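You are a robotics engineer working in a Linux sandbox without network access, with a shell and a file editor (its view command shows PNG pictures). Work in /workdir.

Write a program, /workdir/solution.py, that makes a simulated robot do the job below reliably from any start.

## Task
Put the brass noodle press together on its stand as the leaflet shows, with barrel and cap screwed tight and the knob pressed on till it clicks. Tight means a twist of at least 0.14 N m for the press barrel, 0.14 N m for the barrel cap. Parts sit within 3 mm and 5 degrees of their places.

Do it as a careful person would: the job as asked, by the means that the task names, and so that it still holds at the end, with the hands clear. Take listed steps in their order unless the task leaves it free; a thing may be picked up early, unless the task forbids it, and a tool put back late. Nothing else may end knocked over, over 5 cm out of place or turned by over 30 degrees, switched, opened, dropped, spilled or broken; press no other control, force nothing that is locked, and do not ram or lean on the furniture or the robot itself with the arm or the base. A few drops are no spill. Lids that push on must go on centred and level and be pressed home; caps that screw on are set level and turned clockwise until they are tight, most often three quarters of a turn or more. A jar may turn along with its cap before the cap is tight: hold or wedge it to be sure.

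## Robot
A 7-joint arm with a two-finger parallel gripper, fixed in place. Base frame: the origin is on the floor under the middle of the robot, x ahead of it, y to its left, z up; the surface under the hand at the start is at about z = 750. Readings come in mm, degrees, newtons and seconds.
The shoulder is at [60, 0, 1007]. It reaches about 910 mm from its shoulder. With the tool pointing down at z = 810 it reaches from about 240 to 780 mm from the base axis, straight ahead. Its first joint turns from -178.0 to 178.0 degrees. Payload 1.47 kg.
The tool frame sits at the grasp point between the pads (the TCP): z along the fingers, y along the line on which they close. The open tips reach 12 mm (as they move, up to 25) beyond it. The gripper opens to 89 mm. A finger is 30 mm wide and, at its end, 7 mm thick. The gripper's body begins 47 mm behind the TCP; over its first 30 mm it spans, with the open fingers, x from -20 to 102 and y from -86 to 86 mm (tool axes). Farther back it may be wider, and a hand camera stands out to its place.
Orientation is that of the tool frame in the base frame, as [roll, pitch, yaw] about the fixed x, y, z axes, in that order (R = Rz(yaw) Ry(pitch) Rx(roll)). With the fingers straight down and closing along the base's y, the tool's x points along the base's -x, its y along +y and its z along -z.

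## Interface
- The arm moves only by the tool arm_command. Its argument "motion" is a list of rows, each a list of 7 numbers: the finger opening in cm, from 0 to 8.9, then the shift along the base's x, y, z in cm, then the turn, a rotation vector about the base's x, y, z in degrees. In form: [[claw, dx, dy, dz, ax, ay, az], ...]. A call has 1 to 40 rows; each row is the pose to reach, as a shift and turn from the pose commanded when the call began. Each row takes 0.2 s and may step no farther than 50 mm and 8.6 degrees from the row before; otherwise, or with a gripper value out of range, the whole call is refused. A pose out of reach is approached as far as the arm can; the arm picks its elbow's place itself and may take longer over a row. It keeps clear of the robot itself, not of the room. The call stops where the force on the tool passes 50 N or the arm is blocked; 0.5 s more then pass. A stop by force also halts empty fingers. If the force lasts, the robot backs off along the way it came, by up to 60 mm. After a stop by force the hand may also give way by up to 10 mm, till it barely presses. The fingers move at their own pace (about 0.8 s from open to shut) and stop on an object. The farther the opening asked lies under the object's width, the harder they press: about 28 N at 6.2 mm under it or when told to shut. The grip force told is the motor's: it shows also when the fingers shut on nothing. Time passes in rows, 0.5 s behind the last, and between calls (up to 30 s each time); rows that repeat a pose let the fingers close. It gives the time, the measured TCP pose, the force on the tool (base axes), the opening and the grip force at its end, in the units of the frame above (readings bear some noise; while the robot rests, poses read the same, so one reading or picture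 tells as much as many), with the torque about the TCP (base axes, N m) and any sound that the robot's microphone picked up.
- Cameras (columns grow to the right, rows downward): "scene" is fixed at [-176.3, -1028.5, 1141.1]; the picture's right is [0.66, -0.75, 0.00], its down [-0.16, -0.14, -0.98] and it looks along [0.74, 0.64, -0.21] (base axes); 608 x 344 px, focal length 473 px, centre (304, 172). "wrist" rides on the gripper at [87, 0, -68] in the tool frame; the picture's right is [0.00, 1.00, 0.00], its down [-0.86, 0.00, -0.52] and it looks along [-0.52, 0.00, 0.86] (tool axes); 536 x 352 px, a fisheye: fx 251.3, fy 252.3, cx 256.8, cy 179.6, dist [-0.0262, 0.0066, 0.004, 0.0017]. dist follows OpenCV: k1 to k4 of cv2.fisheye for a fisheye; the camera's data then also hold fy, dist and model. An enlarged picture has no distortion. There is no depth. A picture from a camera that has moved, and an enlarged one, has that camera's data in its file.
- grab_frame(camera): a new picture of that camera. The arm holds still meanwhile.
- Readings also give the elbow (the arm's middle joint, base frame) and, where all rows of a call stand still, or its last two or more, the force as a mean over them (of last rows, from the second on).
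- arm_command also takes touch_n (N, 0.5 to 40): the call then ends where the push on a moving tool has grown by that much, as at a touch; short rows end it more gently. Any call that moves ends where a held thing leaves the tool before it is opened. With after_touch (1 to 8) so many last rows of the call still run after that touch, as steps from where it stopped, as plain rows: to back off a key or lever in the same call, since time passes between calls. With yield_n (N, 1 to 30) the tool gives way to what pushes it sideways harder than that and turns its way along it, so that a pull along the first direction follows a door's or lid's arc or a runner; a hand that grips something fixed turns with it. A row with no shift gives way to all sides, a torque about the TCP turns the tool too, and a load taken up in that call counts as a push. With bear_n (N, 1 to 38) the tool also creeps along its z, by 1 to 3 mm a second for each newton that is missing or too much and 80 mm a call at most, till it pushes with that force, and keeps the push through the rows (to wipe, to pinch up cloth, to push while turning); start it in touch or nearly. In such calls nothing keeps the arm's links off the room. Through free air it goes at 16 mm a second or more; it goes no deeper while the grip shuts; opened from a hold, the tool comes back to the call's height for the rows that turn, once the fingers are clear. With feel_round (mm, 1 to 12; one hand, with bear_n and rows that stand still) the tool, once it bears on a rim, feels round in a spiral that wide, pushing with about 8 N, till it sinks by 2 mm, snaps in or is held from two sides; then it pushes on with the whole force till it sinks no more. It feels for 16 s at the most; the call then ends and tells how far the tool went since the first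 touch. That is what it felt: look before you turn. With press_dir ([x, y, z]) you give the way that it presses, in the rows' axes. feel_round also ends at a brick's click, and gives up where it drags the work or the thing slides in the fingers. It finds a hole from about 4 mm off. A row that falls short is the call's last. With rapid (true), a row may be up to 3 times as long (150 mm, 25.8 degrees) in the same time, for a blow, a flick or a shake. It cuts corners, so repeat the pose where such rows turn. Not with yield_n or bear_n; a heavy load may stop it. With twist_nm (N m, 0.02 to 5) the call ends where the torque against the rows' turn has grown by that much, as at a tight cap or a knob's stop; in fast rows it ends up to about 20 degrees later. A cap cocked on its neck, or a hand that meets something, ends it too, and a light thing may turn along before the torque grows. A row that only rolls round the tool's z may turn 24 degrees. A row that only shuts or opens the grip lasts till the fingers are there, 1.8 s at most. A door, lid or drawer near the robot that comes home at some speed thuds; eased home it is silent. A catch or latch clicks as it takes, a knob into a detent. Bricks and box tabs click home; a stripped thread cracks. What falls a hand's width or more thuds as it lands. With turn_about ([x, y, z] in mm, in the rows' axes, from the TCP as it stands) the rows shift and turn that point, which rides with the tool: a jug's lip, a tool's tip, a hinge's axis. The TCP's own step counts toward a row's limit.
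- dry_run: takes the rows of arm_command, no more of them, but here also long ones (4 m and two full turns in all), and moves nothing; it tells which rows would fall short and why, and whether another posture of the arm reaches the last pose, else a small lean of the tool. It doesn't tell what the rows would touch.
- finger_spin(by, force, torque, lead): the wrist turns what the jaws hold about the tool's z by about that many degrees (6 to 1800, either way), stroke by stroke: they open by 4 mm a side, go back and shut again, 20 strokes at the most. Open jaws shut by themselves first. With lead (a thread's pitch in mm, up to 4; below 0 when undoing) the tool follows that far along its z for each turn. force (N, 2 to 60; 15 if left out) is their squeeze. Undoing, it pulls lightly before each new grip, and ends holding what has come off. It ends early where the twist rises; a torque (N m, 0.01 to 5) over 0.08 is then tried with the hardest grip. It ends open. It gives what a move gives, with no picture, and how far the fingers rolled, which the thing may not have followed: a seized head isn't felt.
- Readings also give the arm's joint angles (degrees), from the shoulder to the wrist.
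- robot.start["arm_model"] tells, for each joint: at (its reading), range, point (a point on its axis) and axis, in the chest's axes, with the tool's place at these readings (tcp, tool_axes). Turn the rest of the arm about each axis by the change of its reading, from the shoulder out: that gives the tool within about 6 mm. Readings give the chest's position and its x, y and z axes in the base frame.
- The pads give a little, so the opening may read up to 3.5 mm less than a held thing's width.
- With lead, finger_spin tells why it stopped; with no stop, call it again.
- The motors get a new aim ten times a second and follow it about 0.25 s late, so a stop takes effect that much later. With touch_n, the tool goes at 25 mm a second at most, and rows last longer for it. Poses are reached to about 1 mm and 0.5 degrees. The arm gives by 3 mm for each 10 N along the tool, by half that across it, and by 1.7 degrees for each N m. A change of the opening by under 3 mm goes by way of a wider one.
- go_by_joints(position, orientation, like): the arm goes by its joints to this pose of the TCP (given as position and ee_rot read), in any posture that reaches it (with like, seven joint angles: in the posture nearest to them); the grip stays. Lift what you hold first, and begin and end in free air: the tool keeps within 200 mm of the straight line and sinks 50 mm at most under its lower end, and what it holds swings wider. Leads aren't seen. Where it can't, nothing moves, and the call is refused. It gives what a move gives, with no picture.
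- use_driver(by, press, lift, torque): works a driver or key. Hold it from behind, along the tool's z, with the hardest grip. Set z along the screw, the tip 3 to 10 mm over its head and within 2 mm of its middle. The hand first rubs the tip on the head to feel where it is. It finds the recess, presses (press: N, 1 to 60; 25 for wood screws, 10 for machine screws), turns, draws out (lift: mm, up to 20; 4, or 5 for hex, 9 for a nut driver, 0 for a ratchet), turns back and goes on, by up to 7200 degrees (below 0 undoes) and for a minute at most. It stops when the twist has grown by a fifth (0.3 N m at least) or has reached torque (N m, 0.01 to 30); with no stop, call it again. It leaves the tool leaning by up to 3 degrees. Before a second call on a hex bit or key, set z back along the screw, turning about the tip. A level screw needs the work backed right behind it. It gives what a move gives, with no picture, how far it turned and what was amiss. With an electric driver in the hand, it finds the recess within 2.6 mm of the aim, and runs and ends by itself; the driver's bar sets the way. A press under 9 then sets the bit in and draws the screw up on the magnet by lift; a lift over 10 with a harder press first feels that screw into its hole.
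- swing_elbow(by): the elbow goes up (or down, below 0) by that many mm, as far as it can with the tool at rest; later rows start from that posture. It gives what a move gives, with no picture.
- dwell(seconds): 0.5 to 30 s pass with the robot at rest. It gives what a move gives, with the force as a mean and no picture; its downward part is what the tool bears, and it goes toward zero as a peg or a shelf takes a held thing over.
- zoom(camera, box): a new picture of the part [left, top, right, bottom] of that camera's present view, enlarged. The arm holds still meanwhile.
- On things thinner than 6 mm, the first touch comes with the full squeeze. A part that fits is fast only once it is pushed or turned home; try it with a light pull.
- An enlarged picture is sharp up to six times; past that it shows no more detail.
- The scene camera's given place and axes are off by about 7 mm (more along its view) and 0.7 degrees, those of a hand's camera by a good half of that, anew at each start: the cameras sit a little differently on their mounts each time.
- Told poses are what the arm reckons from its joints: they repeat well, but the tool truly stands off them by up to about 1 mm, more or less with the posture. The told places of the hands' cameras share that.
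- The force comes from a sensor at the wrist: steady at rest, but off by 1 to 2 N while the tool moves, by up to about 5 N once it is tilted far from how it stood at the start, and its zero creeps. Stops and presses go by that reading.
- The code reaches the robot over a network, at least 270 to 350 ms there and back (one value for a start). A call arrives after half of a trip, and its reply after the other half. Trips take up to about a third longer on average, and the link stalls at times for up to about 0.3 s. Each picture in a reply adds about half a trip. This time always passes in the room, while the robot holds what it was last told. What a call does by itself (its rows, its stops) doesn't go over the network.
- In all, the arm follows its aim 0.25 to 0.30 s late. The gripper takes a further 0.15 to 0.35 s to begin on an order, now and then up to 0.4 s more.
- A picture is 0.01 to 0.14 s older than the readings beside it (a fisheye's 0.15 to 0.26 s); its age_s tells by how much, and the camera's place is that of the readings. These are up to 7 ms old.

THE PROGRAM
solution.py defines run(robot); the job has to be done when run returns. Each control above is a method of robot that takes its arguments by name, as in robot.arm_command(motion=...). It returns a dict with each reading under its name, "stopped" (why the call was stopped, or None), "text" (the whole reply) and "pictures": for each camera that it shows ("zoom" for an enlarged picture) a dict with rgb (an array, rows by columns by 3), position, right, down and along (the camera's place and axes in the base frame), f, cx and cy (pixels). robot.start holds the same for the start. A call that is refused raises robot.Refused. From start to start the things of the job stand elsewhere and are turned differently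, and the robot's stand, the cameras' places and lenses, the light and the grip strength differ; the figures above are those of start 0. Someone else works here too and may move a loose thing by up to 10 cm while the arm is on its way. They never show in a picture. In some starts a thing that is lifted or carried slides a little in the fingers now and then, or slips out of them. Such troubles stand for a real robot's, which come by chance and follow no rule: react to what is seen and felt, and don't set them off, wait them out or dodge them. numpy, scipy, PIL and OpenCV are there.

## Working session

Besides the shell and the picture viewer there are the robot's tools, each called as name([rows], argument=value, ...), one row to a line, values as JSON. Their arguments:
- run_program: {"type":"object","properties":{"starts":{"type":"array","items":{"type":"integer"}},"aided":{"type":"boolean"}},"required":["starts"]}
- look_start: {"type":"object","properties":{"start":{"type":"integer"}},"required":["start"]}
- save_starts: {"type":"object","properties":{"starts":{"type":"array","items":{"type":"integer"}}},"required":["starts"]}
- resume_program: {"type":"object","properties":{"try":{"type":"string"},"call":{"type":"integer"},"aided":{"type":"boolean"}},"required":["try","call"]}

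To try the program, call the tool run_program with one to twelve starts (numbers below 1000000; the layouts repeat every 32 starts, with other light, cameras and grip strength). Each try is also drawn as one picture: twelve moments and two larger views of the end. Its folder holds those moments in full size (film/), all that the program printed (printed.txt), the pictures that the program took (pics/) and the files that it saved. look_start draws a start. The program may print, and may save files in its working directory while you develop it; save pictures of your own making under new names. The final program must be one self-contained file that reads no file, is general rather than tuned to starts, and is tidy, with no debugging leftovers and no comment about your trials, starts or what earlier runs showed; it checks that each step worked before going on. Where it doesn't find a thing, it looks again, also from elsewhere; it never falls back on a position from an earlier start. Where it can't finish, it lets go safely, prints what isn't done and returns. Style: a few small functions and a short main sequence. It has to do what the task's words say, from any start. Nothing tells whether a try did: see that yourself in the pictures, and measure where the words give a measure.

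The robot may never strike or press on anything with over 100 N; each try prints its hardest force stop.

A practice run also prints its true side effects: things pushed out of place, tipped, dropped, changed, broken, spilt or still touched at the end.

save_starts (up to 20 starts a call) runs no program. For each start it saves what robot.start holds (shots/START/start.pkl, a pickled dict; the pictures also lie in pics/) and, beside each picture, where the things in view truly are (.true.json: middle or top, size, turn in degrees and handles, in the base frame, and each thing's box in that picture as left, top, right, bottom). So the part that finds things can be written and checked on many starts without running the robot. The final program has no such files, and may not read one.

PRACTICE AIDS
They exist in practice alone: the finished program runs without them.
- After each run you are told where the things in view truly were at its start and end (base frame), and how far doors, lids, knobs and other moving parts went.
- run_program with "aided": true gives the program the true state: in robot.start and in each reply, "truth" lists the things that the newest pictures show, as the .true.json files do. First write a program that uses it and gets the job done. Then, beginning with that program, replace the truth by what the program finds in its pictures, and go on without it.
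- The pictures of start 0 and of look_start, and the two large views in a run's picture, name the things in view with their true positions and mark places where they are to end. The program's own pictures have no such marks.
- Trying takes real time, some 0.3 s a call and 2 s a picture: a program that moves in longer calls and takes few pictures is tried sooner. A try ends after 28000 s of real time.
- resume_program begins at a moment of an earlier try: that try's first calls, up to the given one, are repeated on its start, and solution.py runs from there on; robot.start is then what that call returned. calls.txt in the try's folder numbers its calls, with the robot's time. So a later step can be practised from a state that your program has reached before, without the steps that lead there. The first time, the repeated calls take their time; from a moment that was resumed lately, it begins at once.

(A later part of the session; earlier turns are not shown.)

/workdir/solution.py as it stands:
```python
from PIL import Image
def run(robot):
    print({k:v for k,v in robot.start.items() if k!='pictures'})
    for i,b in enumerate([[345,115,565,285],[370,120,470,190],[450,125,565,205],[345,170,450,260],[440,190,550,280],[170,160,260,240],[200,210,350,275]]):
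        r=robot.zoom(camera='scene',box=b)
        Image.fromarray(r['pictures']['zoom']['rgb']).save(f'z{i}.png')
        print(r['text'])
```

View /workdir/pics/m.png

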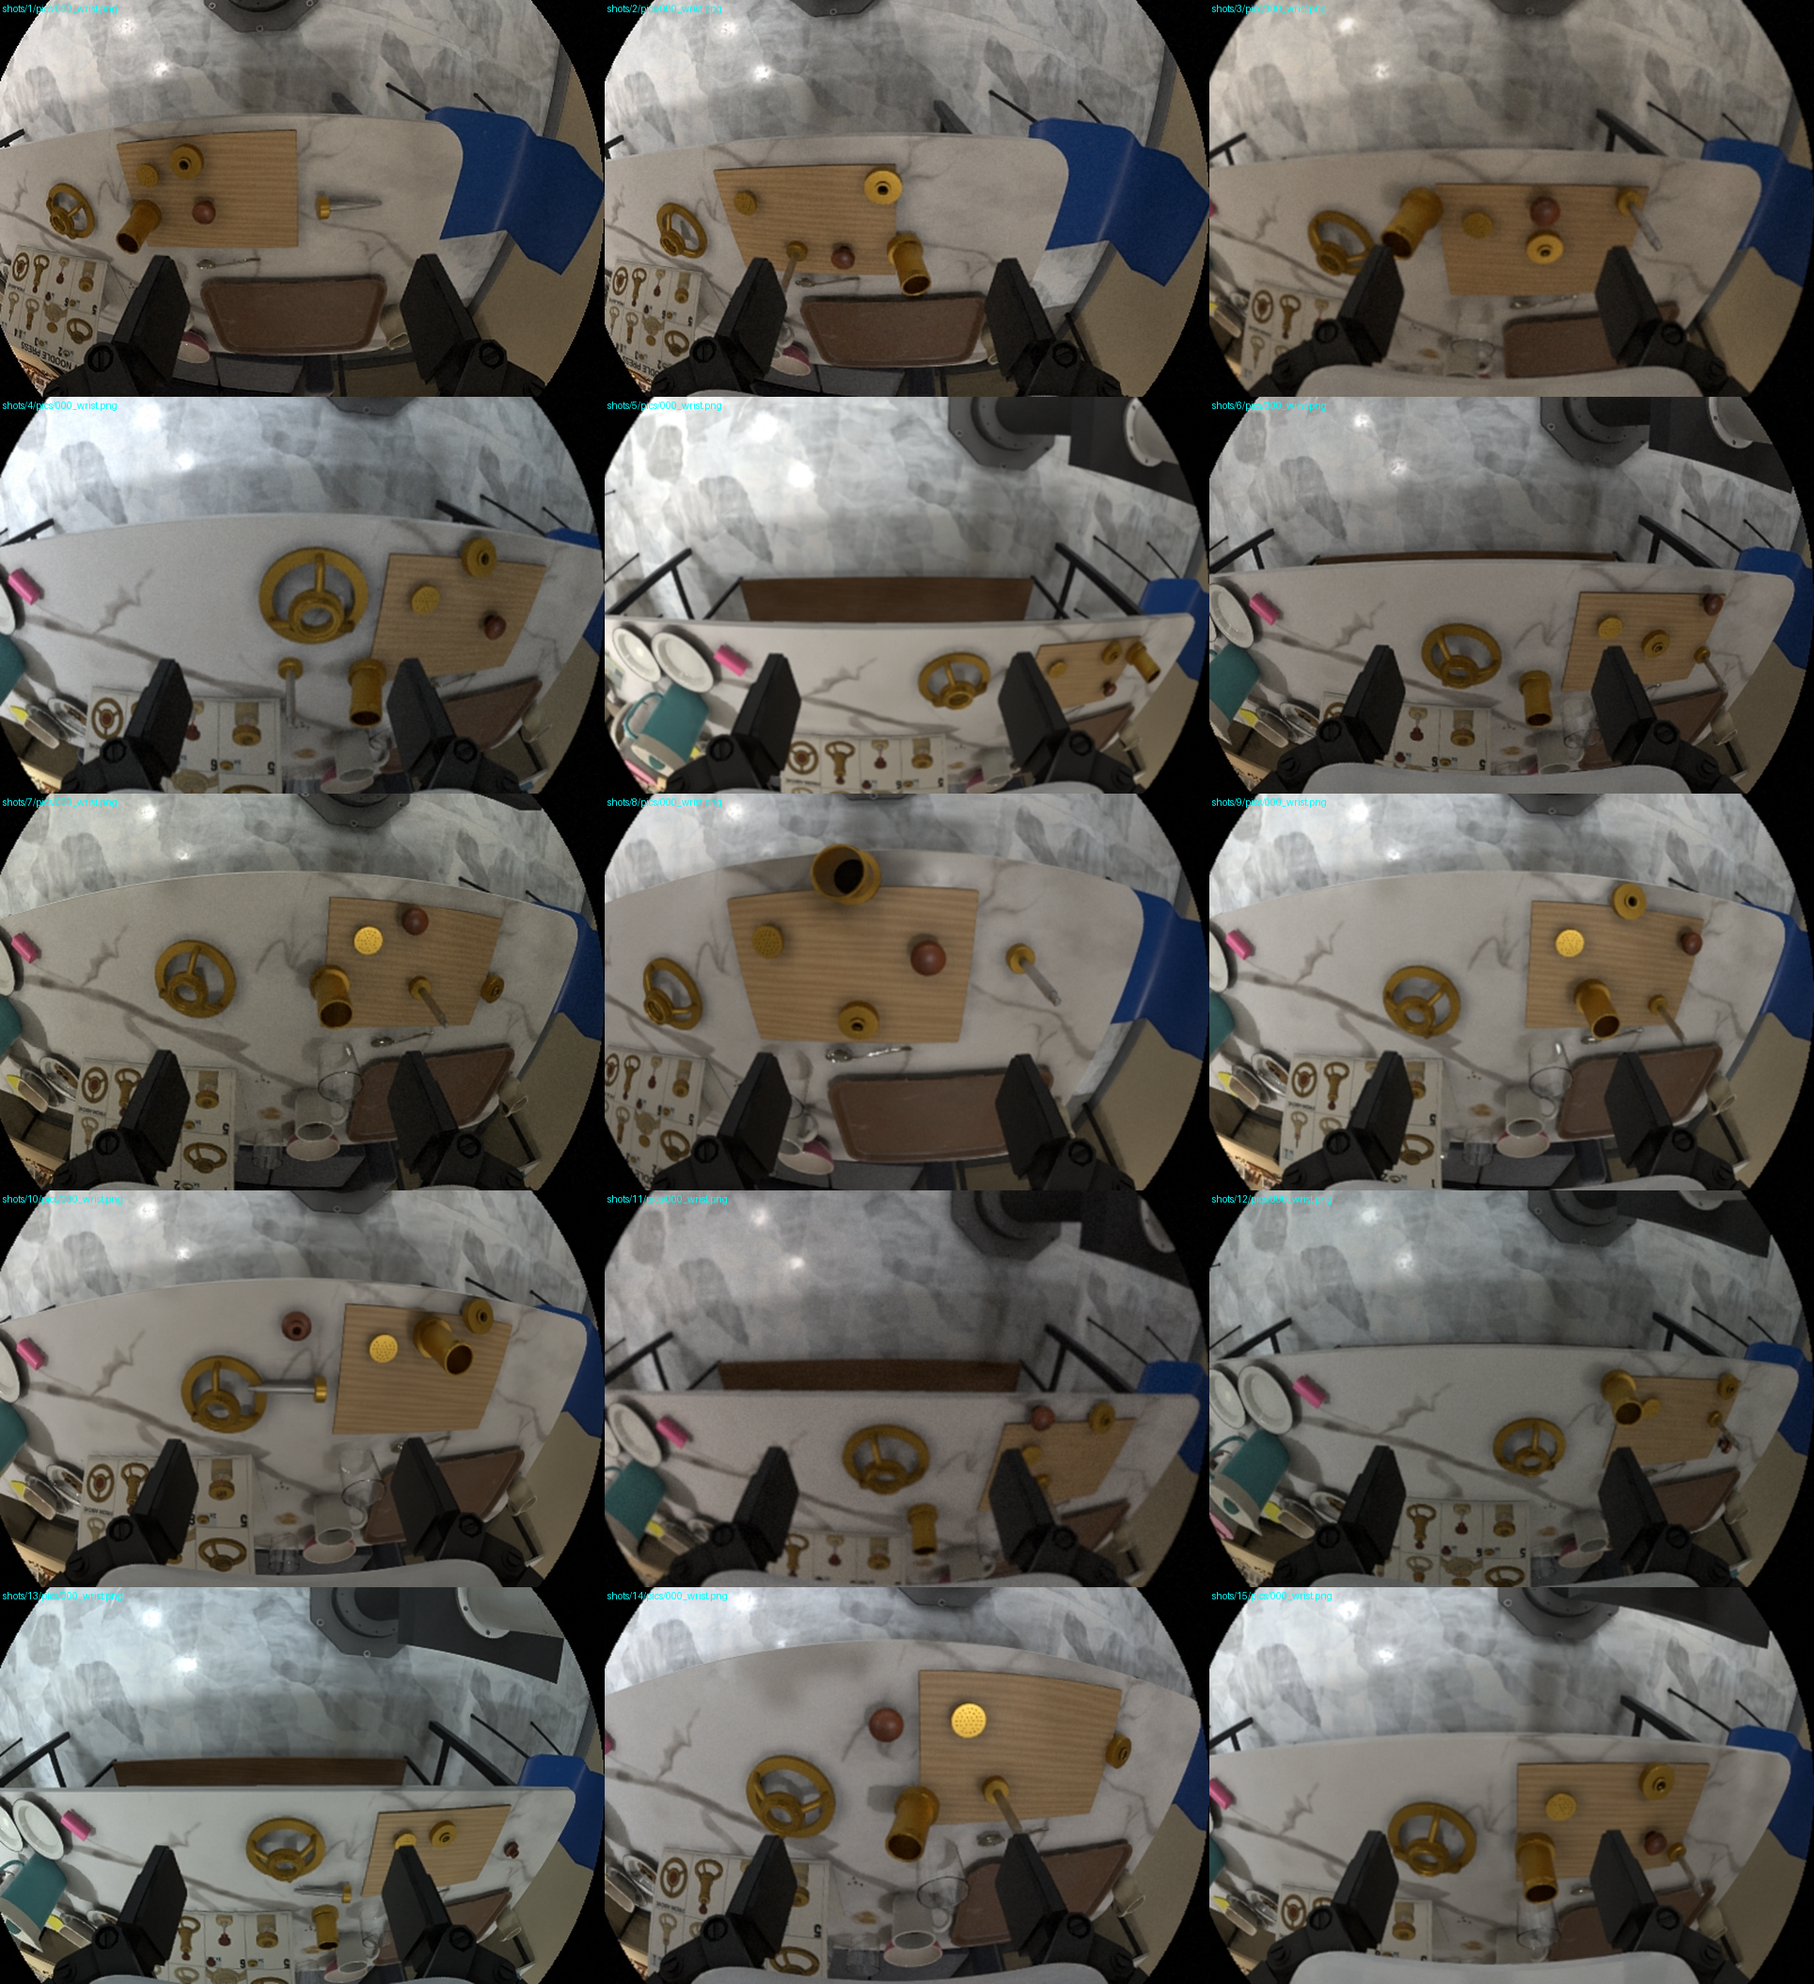

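View /workdir/pics/m2.png

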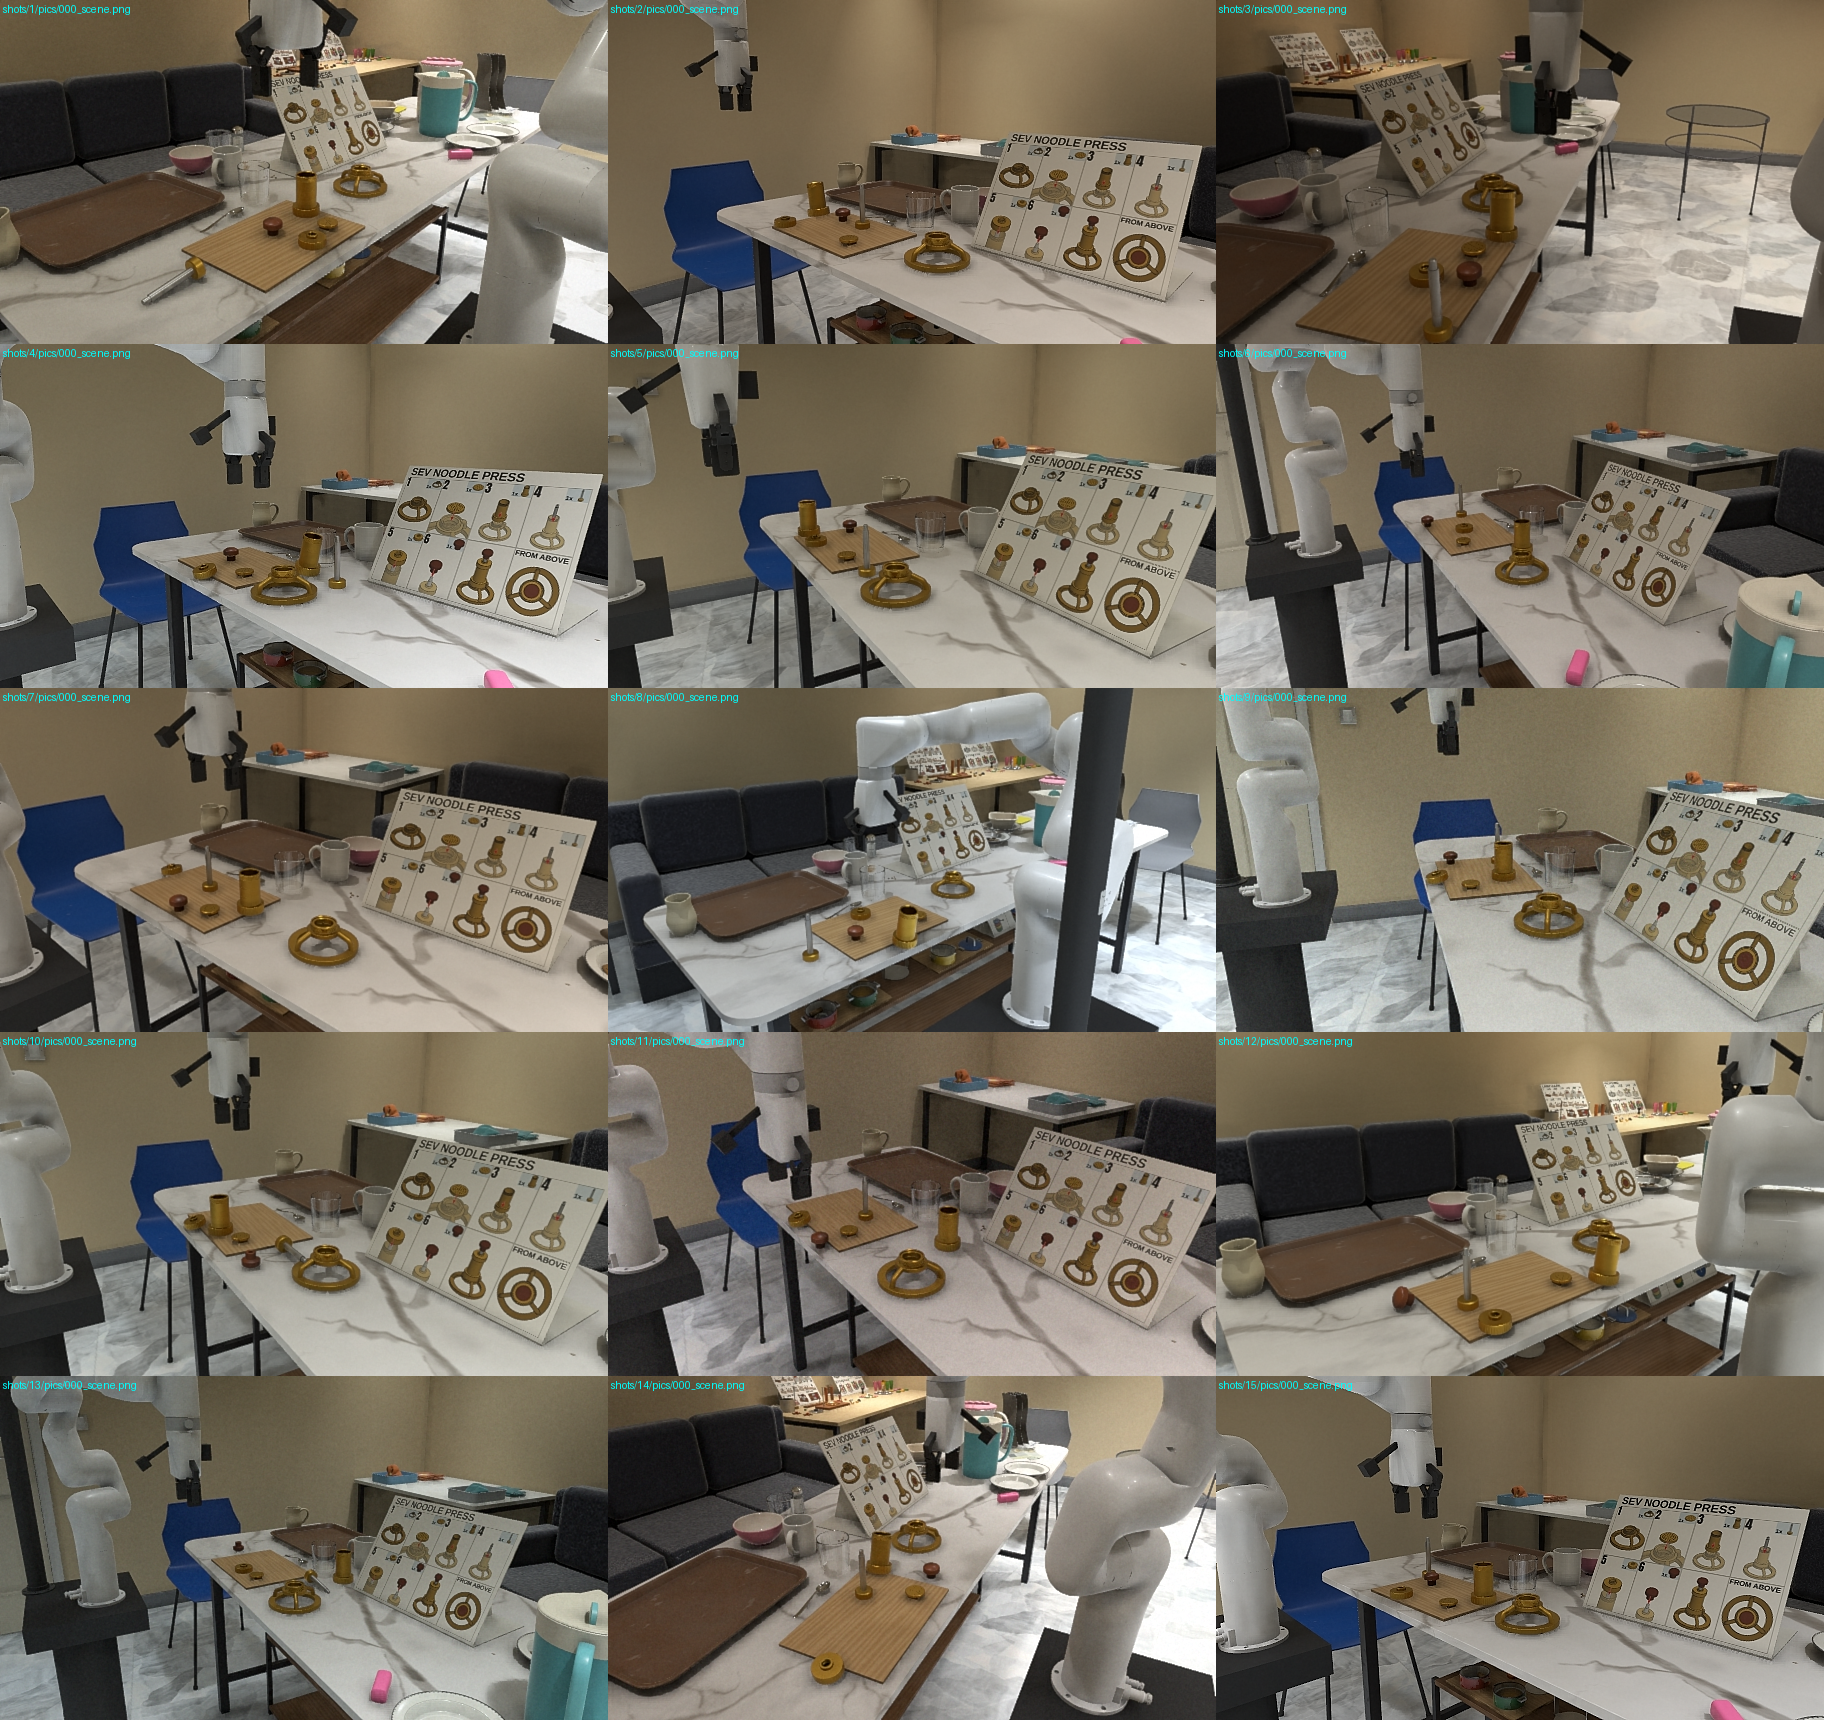

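```bash
cd /workdir; mkdir -p dev; cat > dev/base.py <<'EOF'
import pickle
import numpy as np
from scipy.spatial.transform import Rotation as Rot
UP=np.array([0,0,1.])
def unit(v): 
    v=np.asarray(v,float); return v/np.linalg.norm(v)
def down(psi):
    c,s=np.cos(np.radians(psi)),np.sin(np.radians(psi))
    return np.array([[c,s,0],[s,-c,0],[0,0,-1.]])
class Arm:
    def __init__(s,robot):
        s.r=robot; s.take(robot.start); s.claw=8.9 if s.last['gripper_force']<5 else 0; s.pics=[]
    def take(s,rep):
        s.last=rep; s.p=np.array(rep['position']); s.R=Rot.from_euler('xyz',rep['ee_rot'],degrees=True).as_matrix(); return rep
    def show(s,tag=''):
        l=s.last; print(tag,l['time_s'],l['position'],l['ee_rot'],'F',l['ft_force'],'M',l['moment'],'o',l['opening'],l['gripper_force'],'J',l['joint angles'],l['stopped'])
    def rows(s,rows,**k):
        return s.take(s.r.arm_command(motion=[[float(x) for x in r] for r in rows],**k))
    def move(s,p,R=None,claw=None,step=40,**k):
        if claw is not None: s.claw=claw/10
        d=np.asarray(p,float)-s.p; w=Rot.from_matrix((s.R if R is None else R)@s.R.T).as_rotvec(degrees=True)
        n=int(max(1,np.ceil(np.linalg.norm(d)/step),np.ceil(np.linalg.norm(w)/8)))
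        return s.rows([[s.claw,*(d*i/n/10),*(w*i/n)] for i in range(1,n+1)],**k)
    def go(s,p,R):
        return s.take(s.r.go_by_joints(position=[float(x) for x in p],orientation=[float(x) for x in Rot.from_matrix(R).as_euler('xyz',degrees=True)],like=s.like(p,R)))
    def like(s,p,R):
        a=np.degrees(np.arctan2(p[1],p[0]-60)); psi=np.degrees(np.arctan2(R[1,0],R[0,0]))
        return [float(a),0,0,105,0,75,float((a-psi+180)%360-180)]
    def frame(s,tag):
        rep=s.r.grab_frame(camera='wrist'); q=rep['pictures']['wrist']; q.update(tag=tag,p=s.p,R=s.R,truth=rep.get('truth'),opening=s.last['opening']); s.pics.append(q); return q
    def zoom(s,tag,X,rad):
        C=s.p+s.R@[87,0,-68]; A=s.R@np.array([[0,1,0],[-.8554,0,-.5181],[-.5181,0,.8554]]).T
        v=A.T@(np.asarray(X)-C); th=np.arctan2(np.hypot(v[0],v[1]),v[2]); u=np.array([256.8,179.6])+251.3*th*(1-.0262*th**2)*v[:2]/max(1e-6,np.hypot(v[0],v[1]))
        h=251*rad/np.linalg.norm(v)
        rep=s.r.zoom(camera='wrist',box=[int(u[0]-1.52*h),int(u[1]-h),int(u[0]+1.52*h),int(u[1]+h)])
        q=rep['pictures']['zoom']; q.update(tag=tag,p=s.p,R=s.R,truth=rep.get('truth'),opening=s.last['opening']); s.pics.append(q); return q
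    def save(s): pickle.dump(s.pics,open('pics.pkl','wb'))
def viewpose(X,R,dist):
    return np.asarray(X)-R@(np.array([87,0,-68])+dist*np.array([-.36,0,.933]))
EOF
cat dev/base.py > solution.py; cat >> solution.py <<'EOF'
def run(robot):
    a=Arm(robot); T={t['name']:np.array(t['centre']) for t in robot.start['truth']}
    a.go([480,-100,1050],down(-90)); a.show('go'); print(a.last['text'])
    a.frame('survey')
    S=T['press stand']
    for psi,d in [(-170,230),(-100,230),(-30,230),(50,230),(120,230),(50,340)]:
        R=down(psi); p=viewpose(S,R,d)
        a.move([*p[:2],max(p[2],a.p[2])],R); a.move(p,R); a.show(f'want {p.round(1)}')
        if psi==-170: print(a.last['text'],a.last['pictures'].keys())
        a.move(p,R); a.show('   again')
        a.frame('stand'); q=a.zoom('stand',S,85); a.zoom('seat',S+[0,0,25],38)
    print({k:v for k,v in q.items() if k not in('rgb','truth')},q['rgb'].shape)
    for n,rad,d in [('barrel cap',38,220),('noodle die',32,230),('press barrel',60,220),('wooden knob',32,220),('plunger',65,220)]:
        for psi in (-130,-40,90):
            R=down(psi); p=viewpose(T[n],R,d); a.move(p,R); a.zoom(n,T[n],rad); a.show(n)
        a.move(a.p,down(0))
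    a.save()
EOF
```

```text
(no output)
```

run_program(starts=[0], aided=true)

```text
start 0: the program ran to its end; ended at 130 s after 73 calls; force stops 0; side effects: none; picture: runs/003_start0/film.png
truly, at the start (base frame, mm): press stand middle [574.0, -382.0, 780.0], turned 170.0 degrees; noodle die middle [486.0, -195.0, 769.0], turned -92.0 degrees; plunger middle [622.0, 100.0, 809.0], turned -87.0 degrees; press barrel middle [453.0, -122.0, 805.0], turned -172.0 degrees; barrel cap middle [416.0, -305.0, 761.0], turned 32.0 degrees; wooden knob middle [535.0, -60.0, 775.0], turned -109.0 degrees; press board middle [544.0, -97.0, 758.0], turned -92.0 degrees; teaspoon middle [695.0, -70.0, 757.0], turned -84.0 degrees; tumbler middle [730.0, -205.0, 796.0], turned -90.0 degrees
truly, at the end (base frame, mm): press stand middle [574.0, -382.0, 780.0], turned 170.0 degrees; noodle die middle [486.0, -195.0, 769.0], turned -92.0 degrees; plunger middle [622.0, 100.0, 809.0], turned -87.0 degrees; press barrel middle [453.0, -122.0, 805.0], turned -172.0 degrees; barrel cap middle [416.0, -305.0, 761.0], turned 32.0 degrees; wooden knob middle [535.0, -60.0, 775.0], turned -109.0 degrees; teaspoon middle [695.0, -70.0, 757.0], turned -84.0 degrees; press board middle [544.0, -97.0, 758.0], turned -92.0 degrees; canteen tray middle [900.0, 70.0, 761.0], turned -88.0 degrees; tumbler middle [730.0, -205.0, 796.0], turned -90.0 degrees; milk jug middle [900.0, 320.0, 800.0], turned 0.0 degrees; mug middle [865.0, -225.0, 797.0], turned 110.0 degrees
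992385e-01]]), 'opening': 88.8} (536, 536, 3)
barrel cap 51.2 [420.9, -299.0, 898.5] [179.7, -0.1, -130.0] F [-0.7, -0.2, -0.2] M [0.04, -0.11, 0.0] o 88.8 0.1 J [-40.9, 4.6, 1.3, 123.2, -0.3, 52.4, 90.6] None
barrel cap 55.0 [410.4, -299.8, 898.2] [-180.0, -0.2, -39.9] F [-0.5, 0.1, -0.1] M [-0.01, -0.07, -0.02] o 88.8 0.1 J [-42.7, 3.0, 2.2, 125.4, -0.1, 51.5, -0.6] None
barrel cap 59.8 [415.7, -313.3, 898.4] [179.9, -0.2, 90.2] F [-0.6, 0.3, 0.1] M [-0.04, -0.1, 0.0] o 88.8 0.0 J [-45.6, 5.5, 4.3, 122.3, -0.3, 52.3, -131.4] None
noodle die 67.8 [489.0, -191.4, 915.4] [179.9, 0.1, -130.0] F [-0.6, -0.2, 0.1] M [0.02, -0.1, 0.0] o 88.8 0.0 J [-25.1, 3.4, 1.0, 121.9, 0.1, 54.9, 105.9] None
noodle die 71.6 [483.3, -192.4, 916.0] [179.9, 0.0, -39.9] F [-0.4, -0.3, 0.4] M [0.03, -0.07, -0.01] o 88.8 0.1 J [-26.3, 2.4, 1.9, 122.9, -0.2, 54.7, 15.7] None
noodle die 76.4 [485.9, -199.4, 915.5] [179.8, 0.1, 90.1] F [-0.3, -0.6, -0.4] M [0.08, -0.06, 0.0] o 88.8 0.0 J [-28.2, 3.2, 3.2, 122.1, -0.2, 54.5, -115.1] None
press barrel 84.4 [457.9, -116.4, 942.9] [180.0, 0.0, -130.1] F [-0.1, 0.3, -0.1] M [-0.06, -0.02, 0.0] o 88.8 0.1 J [-28.1, -9.1, 11.4, 130.8, 2.1, 58.1, 112.1] None
press barrel 88.2 [447.5, -117.3, 942.0] [180.0, -0.1, -39.8] F [-0.6, 0.0, -0.4] M [-0.02, -0.1, -0.01] o 88.8 0.0 J [-20.3, -10.7, 3.3, 132.8, 0.7, 57.9, 22.4] None
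press barrel 93.0 [452.2, -129.9, 942.1] [179.9, 0.0, 90.0] F [-0.8, -0.4, 0.0] M [0.05, -0.12, -0.01] o 88.8 0.2 J [-9.5, -9.3, -8.5, 131.2, -1.5, 57.9, -107.1] None
wooden knob 101.0 [540.0, -54.1, 912.1] [179.8, 0.1, -129.8] F [-0.4, 0.1, -0.3] M [-0.03, -0.08, 0.0] o 88.8 0.1 J [-10.8, 6.0, 4.4, 119.1, -0.3, 55.0, 123.6] None
wooden knob 104.8 [529.1, -55.4, 912.4] [-179.8, 0.1, -39.9] F [-0.1, 0.1, 0.0] M [-0.03, -0.03, -0.01] o 88.8 0.1 J [-13.8, 4.0, 7.1, 121.6, -0.3, 54.4, 33.4] None
wooden knob 109.5 [534.9, -67.8, 912.2] [-179.8, 0.1, 89.9] F [-0.3, 0.3, -0.3] M [-0.06, -0.06, 0.0] o 88.8 0.0 J [-18.3, 5.6, 10.5, 119.8, -1.4, 54.9, -96.9] None
plunger 117.6 [628.2, 105.5, 946.5] [179.9, -0.1, -130.4] F [-0.8, -0.3, 0.1] M [0.04, -0.15, -0.01] o 88.8 0.1 J [5.2, 21.9, 6.4, 91.8, -2.5, 66.6, 142.5] None
plunger 121.4 [615.4, 105.7, 945.8] [180.0, -0.1, -39.7] F [-0.8, 0.7, -0.1] M [-0.1, -0.13, 0.0] o 88.8 0.1 J [-6.4, 20.3, 20.1, 95.6, -7.6, 65.4, 55.5] None
plunger 126.1 [621.8, 92.3, 946.3] [180.0, 0.3, 90.2] F [-0.6, 0.6, -0.4] M [-0.09, -0.1, 0.0] o 88.8 0.0 J [-22.4, 24.5, 38.6, 93.9, -16.5, 67.4, -70.1] None
```

```bash
cd /workdir; head -42 runs/003_start0/printed.txt | cut -c1-700; python3 - <<'EOF'
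import pickle,numpy as np
from PIL import Image
P=pickle.load(open('runs/003_start0/pics.pkl','rb'))
for i,q in enumerate(P[:7]): print(i,q['tag'],q['rgb'].shape,q['f'],q['cx'],q['cy'],q['along'],q['right'],(q['R'].T@(np.array(q['position'])-q['p'])).round(1))
Z=[q for q in P if 'dist' not in q]
sel=[Z[0],Z[1],Z[3],Z[12],Z[15],Z[18],Z[21],Z[24]]
M=Image.new('RGB',(536*4,536*2))
for k,q in enumerate(sel): M.paste(Image.fromarray(q['rgb']),((k%4)*536,(k//4)*536))
M.save('pics/m.png')
EOF
```

```text
go 5.4 [480.4, -100.1, 1049.4] [-179.9, -0.2, -89.9] F [-0.5, -0.4, -0.3] M [0.05, -0.09, -0.01] o 88.8 0.0 J [-11.5, -9.3, -1.7, 113.4, -0.4, 75.7, 76.9] None
time_s: 5.4
position: [480.4, -100.1, 1049.4]
ee_rot: [-179.9, -0.2, -89.9]
ft_force: [-0.5, -0.4, -0.3]
moment: [0.05, -0.09, -0.01]
opening: 88.8
gripper_force: 0.0
joint angles: [-11.5, -9.3, -1.7, 113.4, -0.4, 75.7, 76.9]
elbow: [64.1, -2.1, 1304.9]
chest position: [0.1, 0.0, 1007.0]
chest axes: [[1.0, 0.0, 0.0], [0.0, 1.0, 0.0], [0.0, 0.0, 1.0]]
want [ 578.1 -381.3  926.6] 10.8 [578.1, -380.7, 926.3] [179.9, 0.2, -170.0] F [-0.3, 0.3, -0.1] M [-0.05, -0.05, -0.01] o 88.8 0.1 J [-26.8, 37.6, -14.4, 71.9, 9.4, 71.7, 128.7] None
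time_s: 10.8
position: [578.1, -380.7, 926.3]
ee_rot: [179.9, 0.2, -170.0]
ft_force: [-0.3, 0.3, -0.1]
moment: [-0.05, -0.05, -0.01]
opening: 88.8
gripper_force: 0.1
joint angles: [-26.8, 37.6, -14.4, 71.9, 9.4, 71.7, 128.7]
elbow: [250.1, -110.0, 1208.2]
joints allow a turn about the tool's z of: [50.0, -330.0]
chest position: [0.1, 0.0, 1007.0]
chest axes: [[1.0, 0.0, 0.0], [0.0, 1.0, 0.0], [0.0, 0.0, 1.0]] dict_keys([])
   again 11.8 [578.1, -381.3, 926.4] [-179.9, -0.3, -169.9] F [-0.4, 0.0, -0.1] M [0.0, -0.06, -0.01] o 88.8 0.0 J [-26.6, 37.9, -14.5, 71.4, 9.0, 71.9, 128.9] None
want [ 574.7 -377.9  926.6] 17.1 [574.8, -378.2, 927.0] [-179.9, -0.1, -100.2] F [-0.2, -0.5, -0.2] M [0.07, -0.04, -0.01] o 88.8 0.0 J [-33.8, 35.8, -3.7, 73.7, 2.2, 70.5, 62.8] None
   again 18.1 [573.9, -378.3, 925.7] [-180.0, 0.7, -99.8] F [-0.2, 0.3, 0.2] M [-0.04, -0.03, -0.01] o 88.8 0.0 J [-34.2, 36.0, -3.4, 73.3, 2.7, 71.0, 61.9] None
want [ 570.4 -379.9  926.6] 23.4 [570.0, -379.9, 925.9] [-180.0, -0.3, -30.1] F [-0.4, -0.3, -0.1] M [0.05, -0.07, 0.0] o 88.8 0.0 J [-43.3, 35.2, 9.5, 75.2, -5.8, 69.8, -3.5] None
   again 24.5 [570.9, -380.5, 927.1] [179.7, 0.4, -30.1] F [-0.3, -0.4, -0.1] M [0.06, -0.05, -0.01] o 88.8 0.0 J [-42.9, 36.0, 9.3, 73.5, -6.1, 71.3, -3.3] None
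want [ 571.3 -385.2  926.6] 30.1 [571.2, -385.0, 926.4] [-179.7, 0.0, 50.1] F [-0.2, -0.1, -0.4] M [0.02, -0.04, 0.0] o 88.8 0.0 J [-51.3, 38.1, 21.6, 72.4, -13.8, 72.3, -79.8] None
   again 31.2 [571.0, -384.9, 926.1] [179.8, 0.1, 50.1] F [-0.1, -0.1, -0.2] M [0.02, -0.03, -0.01] o 88.8 0.0 J [-51.5, 37.6, 21.7, 73.4, -13.9, 71.4, -79.7] None
want [ 576.1 -385.6  926.6] 36.4 [576.0, -385.7, 926.5] [-180.0, 0.1, 119.8] F [-0.5, -0.1, -0.2] M [0.02, -0.08, 0.0] o 88.8 0.0 J [-58.6, 41.6, 34.4, 70.7, -23.0, 74.2, -144.7] None
   again 37.5 [576.8, -385.1, 926.3] [-179.9, -0.4, 120.3] F [-0.4, 0.3, 0.2] M [-0.05, -0.06, -0.01] o 88.8 0.0 J [-58.3, 42.2, 34.4, 69.7, -23.0, 75.2, -145.3] None
want [ 596.8 -354.9 1029.2] 43.1 [597.5, -355.0, 1029.0] [-179.8, 0.1, 49.9] F [-0.3, 0.0, 0.3] M [0.0, -0.06, -0.01] o 88.8 0.1 J [-44.5, 40.6, 22.1, 51.1, -14.3, 90.7, -77.4] None
   again 44.1 [596.0, -354.7, 1028.8] [-179.8, 0.1, 49.9] F [-0.6, -0.4, 0.3] M [0.05, -0.1, -0.01] o 88.8 0.1 J [-44.8, 40.1, 22.2, 51.9, -14.1, 90.4, -77.4] None
{'position': array([ 652.2, -288.3, 1096.3]), 'right': array([ 0.7643, -0.6449, -0.0024]), 'down': array([-0.5507, -0.6546,  0.5179]), 'along': array([-0.3356, -0.3946, -0.8554]), 'f': 620.7, 'cx': 265.7, 'cy': 395.7, 'age_s': 0.205, 'tag': 'stand', 'p': array([ 596. , -354.7, 1028.8]), 'R': array([[ 6.44122649e-01,  7.64912817e-01, -3.79427436e-03],
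       [ 7.64920236e-01, -6.44124366e-01,  9.13380175e-04],
       [-1.74532837e-03, -3.49064610e-03, -9.99992385e-01]]), 'opening': 88.8} (536, 536, 3)
barrel cap 51.2 [420.9, -299.0, 898.5] [179.7, -0.1, -130.0] F [-0.7, -0.2, -0.2] M [0.04, -0.11, 0.0] o 88.8 0.1 J [-40.9, 4.6, 1.3, 123.2, -0.3, 52.4, 90.6] None
barrel cap 55.0 [410.4, -299.8, 898.2] [-180.0, -0.2, -39.9] F [-0.5, 0.1, -0.1] M [-0.01, -0.07, -0.02] o 88.8 0.1 J [-42.7, 3.0, 2.2, 125.4, -0.1, 51.5, -0.6] None
barrel cap 59.8 [415.7, -313.3, 898.4] [179.9, -0.2, 90.2] F [-0.6, 0.3, 0.1] M [-0.04, -0.1, 0.0] o 88.8 0.0 J [-45.6, 5.5, 4.3, 122.3, -0.3, 52.3, -131.4] None
0 survey (352, 536, 3) 251.3 256.8 179.6 [ 0.0021  0.5141 -0.8577] [-1.     -0.0016 -0.0035] [ 86.4  -0.5 -67.8]
1 stand (352, 536, 3) 251.3 256.8 179.6 [ 0.5068  0.0865 -0.8577] [-0.1735  0.9848 -0.0032] [ 86.   -0.4 -67.7]
2 stand (536, 536, 3) 369.2 267.2 356.5 [ 0.5069  0.0865 -0.8576] [-0.1736  0.9848 -0.0033] [ 86.   -0.4 -67.7]
3 seat (536, 536, 3) 900.0 267.1 395.1 [ 0.5069  0.0865 -0.8576] [-0.1736  0.9848 -0.0033] [ 86.   -0.4 -67.7]
4 stand (352, 536, 3) 251.3 256.8 179.6 [ 0.0903  0.5187 -0.8501] [-9.855e-01  1.702e-01 -8.000e-04] [ 86.1  -0.5 -67.9]
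5 stand (536, 536, 3) 365.9 271.0 359.3 [ 0.0902  0.5186 -0.8502] [-9.855e-01  1.700e-01 -8.000e-04] [ 86.1  -0.5 -68. ]
6 seat (536, 536, 3) 892.2 273.2 398.2 [ 0.0903  0.5187 -0.8501] [-9.855e-01  1.700e-01 -8.000e-04] [ 86.1  -0.5 -68. ]
```

View /workdir/pics/m.png

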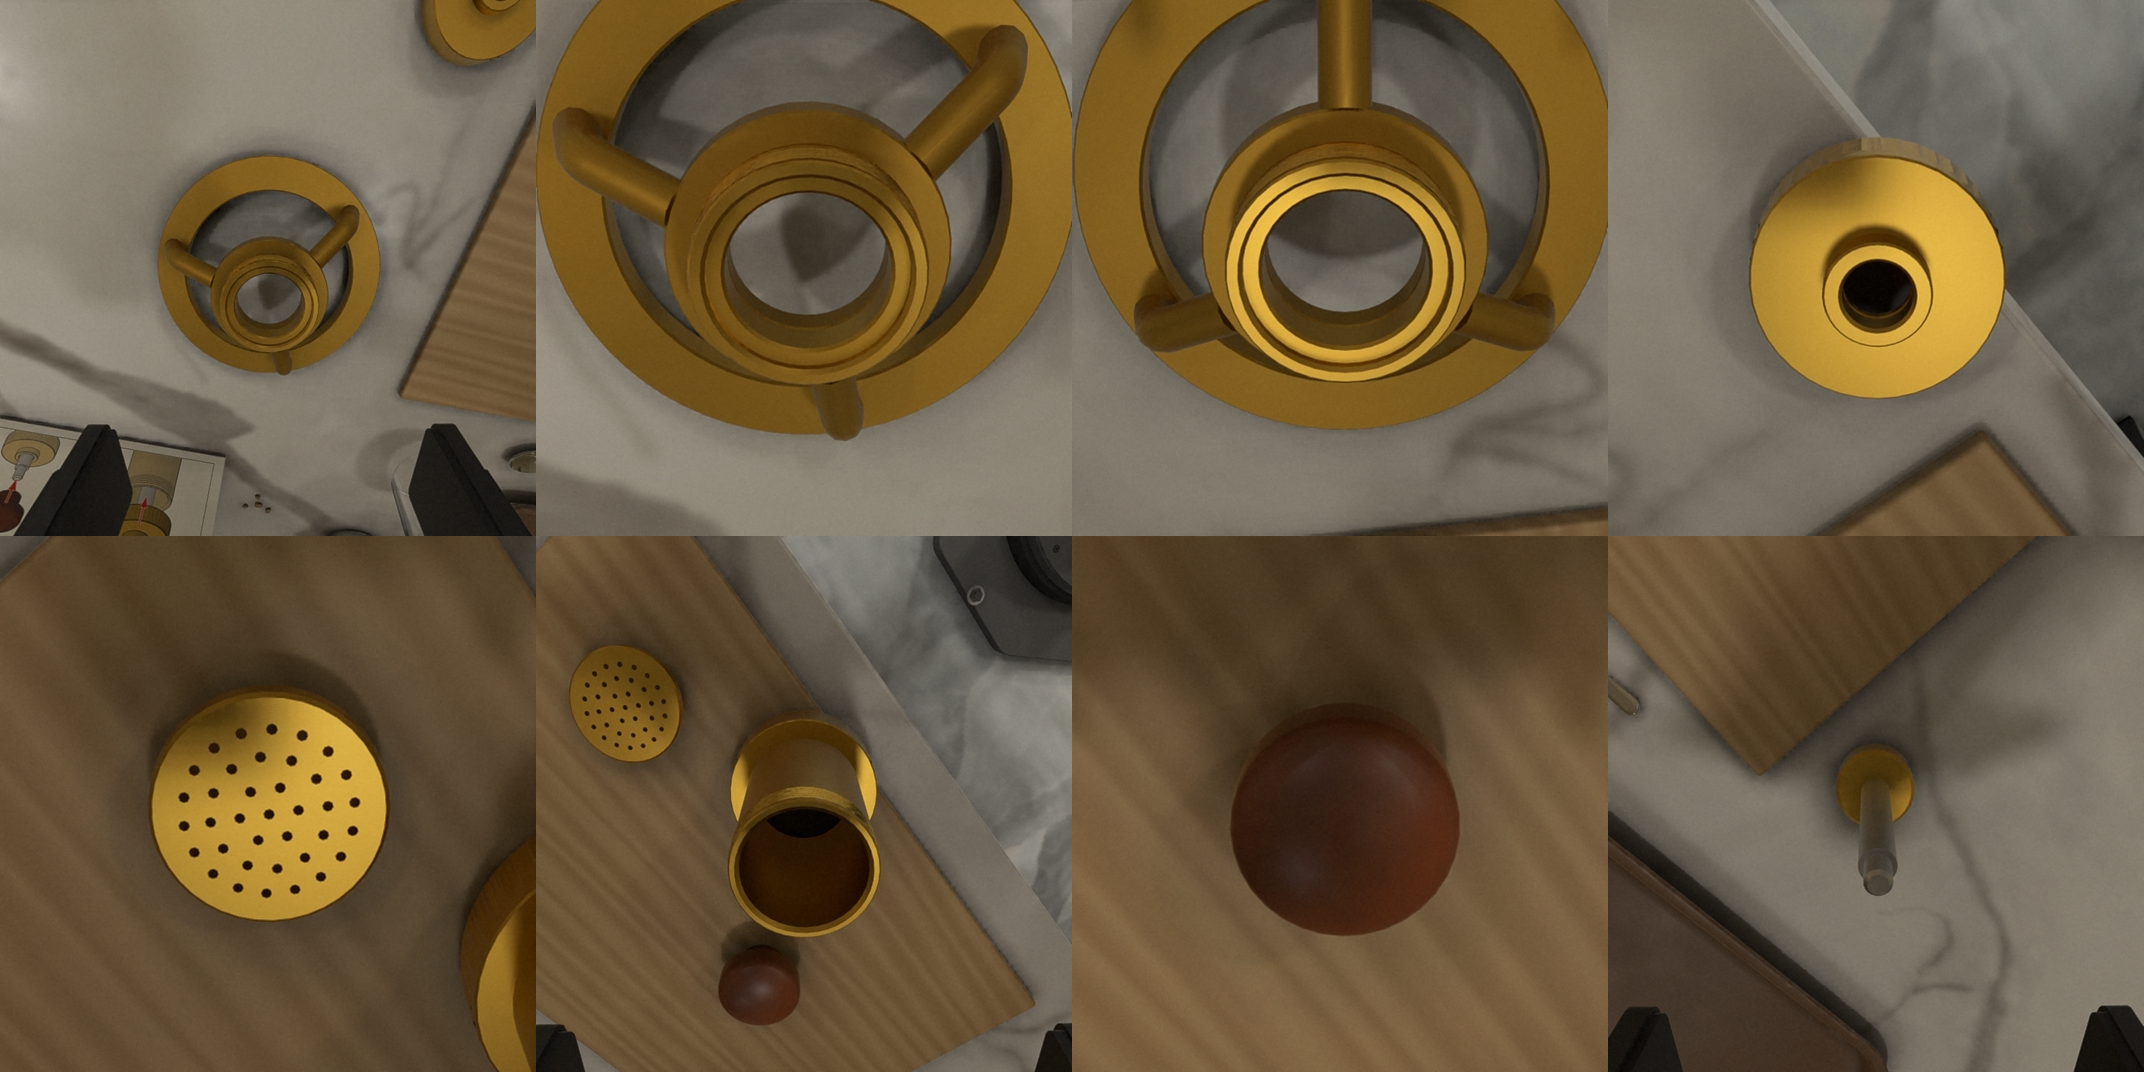

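```bash
cd /workdir; cat dev/base.py > solution.py; cat >> solution.py <<'EOF'
def run(robot):
    a=Arm(robot); T={t['name']:np.array(t['centre']) for t in robot.start['truth']}
    a.go([480,200,900],down(20)); a.show('go')
    for k in range(3): a.rows([[8.9,0,0,0,0,0,0]]); a.show('zero')
    for k in range(6): a.rows([[8.9,0.03,0,0,0,0,0]]); a.show('+.3x')
    for k in range(4): a.rows([[8.9,0,0,(-1)**k*2,0,0,0]]); a.show('z+-20')
    for w in (89,75,60,45,30,15,0):
        a.move([480,200,785],down(20),claw=w); a.rows([[a.claw,0,0,0,0,0,0]]*3); a.frame('fingers')
        q=robot.zoom(camera='wrist',box=[100,40,410,350])['pictures']['zoom']; q.update(tag='fingers',p=a.p,R=a.R,opening=a.last['opening']); a.pics.append(q)
        a.move([480,200,755],down(20),step=1,touch_n=3); a.show(f'touch {w}')
    print(a.last['text'])
    a.rows([[0,0,0,0,0,0,0]]); a.show('zero')
    a.rows([[0,0,0,1,0,0,0]]); a.show('up10')
    a.move([480,200,950],claw=89)
    def side(n,psi,tilt,d,rad,X=None):
        R=down(psi)@Rot.from_euler('y',-tilt,degrees=True).as_matrix()
        X=T[n] if X is None else X
        p=X-R@(np.array([87,0,-68])+d*np.array([-.52,0,.855]))
        a.move([*p[:2],980],down(psi)); a.move(p,R); a.show(n); a.zoom(n,X,rad/1.52); a.move([*p[:2],980],down(psi))
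    side('plunger',110,35,260,72)
    side('plunger',110,35,200,25,T['plunger']+[0,0,45])
    side('wooden knob',100,25,260,30)
    side('press barrel',90,35,250,62)
    side('noodle die',-20,20,260,30)
    side('barrel cap',-90,28,260,35)
    side('press stand',-110,30,260,80)
    side('press stand',-110,35,220,36,T['press stand']+[0,0,20])
    a.save()
EOF
```

```text
(no output)
```

run_program(starts=[0], aided=true)

```text
start 0: the program ran to its end; ended at 129 s after 84 calls; force stops 0; side effects: none; picture: runs/004_start0/film.png
truly, at the start (base frame, mm): press stand middle [574.0, -382.0, 780.0], turned 170.0 degrees; noodle die middle [486.0, -195.0, 769.0], turned -92.0 degrees; plunger middle [622.0, 100.0, 809.0], turned -87.0 degrees; press barrel middle [453.0, -122.0, 805.0], turned -172.0 degrees; barrel cap middle [416.0, -305.0, 761.0], turned 32.0 degrees; wooden knob middle [535.0, -60.0, 775.0], turned -109.0 degrees; press board middle [544.0, -97.0, 758.0], turned -92.0 degrees; teaspoon middle [695.0, -70.0, 757.0], turned -84.0 degrees; tumbler middle [730.0, -205.0, 796.0], turned -90.0 degrees
truly, at the end (base frame, mm): press stand middle [574.0, -382.0, 780.0], turned 170.0 degrees; noodle die middle [486.0, -195.0, 769.0], turned -92.0 degrees; plunger middle [622.0, 100.0, 809.0], turned -87.0 degrees; press barrel middle [453.0, -122.0, 805.0], turned -172.0 degrees; barrel cap middle [416.0, -305.0, 761.0], turned 32.0 degrees; wooden knob middle [535.0, -60.0, 775.0], turned -109.0 degrees; leaflet middle [828.0, -607.0, 883.0], turned -94.0 degrees; tumbler middle [730.0, -205.0, 796.0], turned -90.0 degrees; press board middle [544.0, -97.0, 758.0], turned -92.0 degrees; mug middle [865.0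, -225.0, 797.0], turned 110.0 degrees
e tool got
touch 0 74.7 [480.2, 200.0, 774.8] [180.0, 0.1, 20.0] F [-0.6, -0.5, -0.1] M [0.06, -0.08, -0.01] o 0.0 22.0 J [24.1, 18.0, 1.3, 129.6, -0.8, 32.4, 6.0] stopped in row 12: the force on the tool changed by as much as was asked; the commanded pose now lies on the row's line, as far along as the tool got
time_s: 74.7
position: [480.2, 200.0, 774.8]
ee_rot: [180.0, 0.1, 20.0]
ft_force: [-0.6, -0.5, -0.1]
moment: [0.06, -0.08, -0.01]
opening: 0.0
gripper_force: 22.0
joint angles: [24.1, 18.0, 1.3, 129.6, -0.8, 32.4, 6.0]
elbow: [187.9, 59.0, 1268.9]
joints allow a turn about the tool's z of: [210.0, -220.0]
chest position: [0.1, 0.0, 1007.0]
chest axes: [[1.0, 0.0, 0.0], [0.0, 1.0, 0.0], [0.0, 0.0, 1.0]]
stopped in row 12: the force on the tool changed by as much as was asked; the commanded pose now lies on the row's line, as far along as the tool got
zero 75.8 [480.3, 200.0, 774.8] [180.0, 0.1, 20.0] F [-0.3, -0.4, -0.3] M [0.05, -0.05, -0.01] o 0.0 23.2 J [24.1, 18.1, 1.3, 129.5, -0.8, 32.4, 6.0] None
up10 76.8 [479.7, 199.9, 784.8] [180.0, 0.0, 20.0] F [0.0, -0.2, 0.1] M [0.03, -0.01, 0.0] o 0.0 21.6 J [24.1, 16.6, 1.4, 129.6, -0.7, 33.9, 5.9] None
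plunger 84.1 [578.5, 219.8, 908.2] [179.9, 35.1, 109.8] F [-0.7, 0.2, -0.8] M [-0.15, -0.15, 0.03] o 88.8 0.0 J [33.8, 27.7, 2.3, 93.2, -36.3, 73.8, -58.8] None
plunger 89.7 [598.0, 168.3, 928.7] [179.8, 35.0, 109.7] F [-1.0, 0.5, -0.2] M [-0.15, -0.16, 0.05] o 88.8 0.0 J [28.4, 24.0, 2.1, 95.9, -37.4, 71.7, -63.6] None
wooden knob 95.6 [516.8, 46.5, 895.2] [-179.9, 24.9, 99.9] F [-0.7, 0.8, 0.0] M [-0.16, -0.13, 0.03] o 88.8 0.0 J [9.4, 5.4, 6.9, 124.7, -30.7, 57.1, -65.0] None
press barrel 101.1 [454.3, -3.0, 899.6] [-179.7, 34.8, 90.0] F [-0.5, -0.4, -0.7] M [-0.09, -0.12, 0.05] o 88.8 0.1 J [2.0, -1.7, 14.5, 133.8, -36.7, 64.5, -52.4] None
noodle die 108.9 [578.2, -228.1, 898.8] [180.0, 19.7, -20.2] F [-0.2, -0.5, -0.1] M [0.06, -0.03, -0.02] o 88.8 0.0 J [-16.1, 40.6, -11.4, 69.1, 5.4, 90.5, -6.7] None
barrel cap 116.2 [416.1, -420.5, 875.6] [180.0, 27.8, -89.8] F [-0.5, 0.3, -0.2] M [0.0, -0.05, -0.03] o 88.8 0.2 J [-41.8, 42.5, -22.3, 73.3, 27.4, 92.7, 22.9] None
press stand 122.2 [533.4, -492.8, 968.4] [-179.9, 3.4, -109.7] F [-0.3, 0.6, -0.1] M [-0.06, -0.06, -0.01] o 88.8 0.1 J [-43.9, 59.8, -14.5, 25.7, 15.6, 96.8, 59.9] None
press stand 127.3 [542.5, -466.5, 938.3] [-179.7, 15.3, -110.0] F [-0.2, -0.5, -0.5] M [0.13, -0.01, 0.0] o 88.8 0.0 J [-48.8, 64.4, -2.2, 22.0, 15.6, 100.8, 62.1] None
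```

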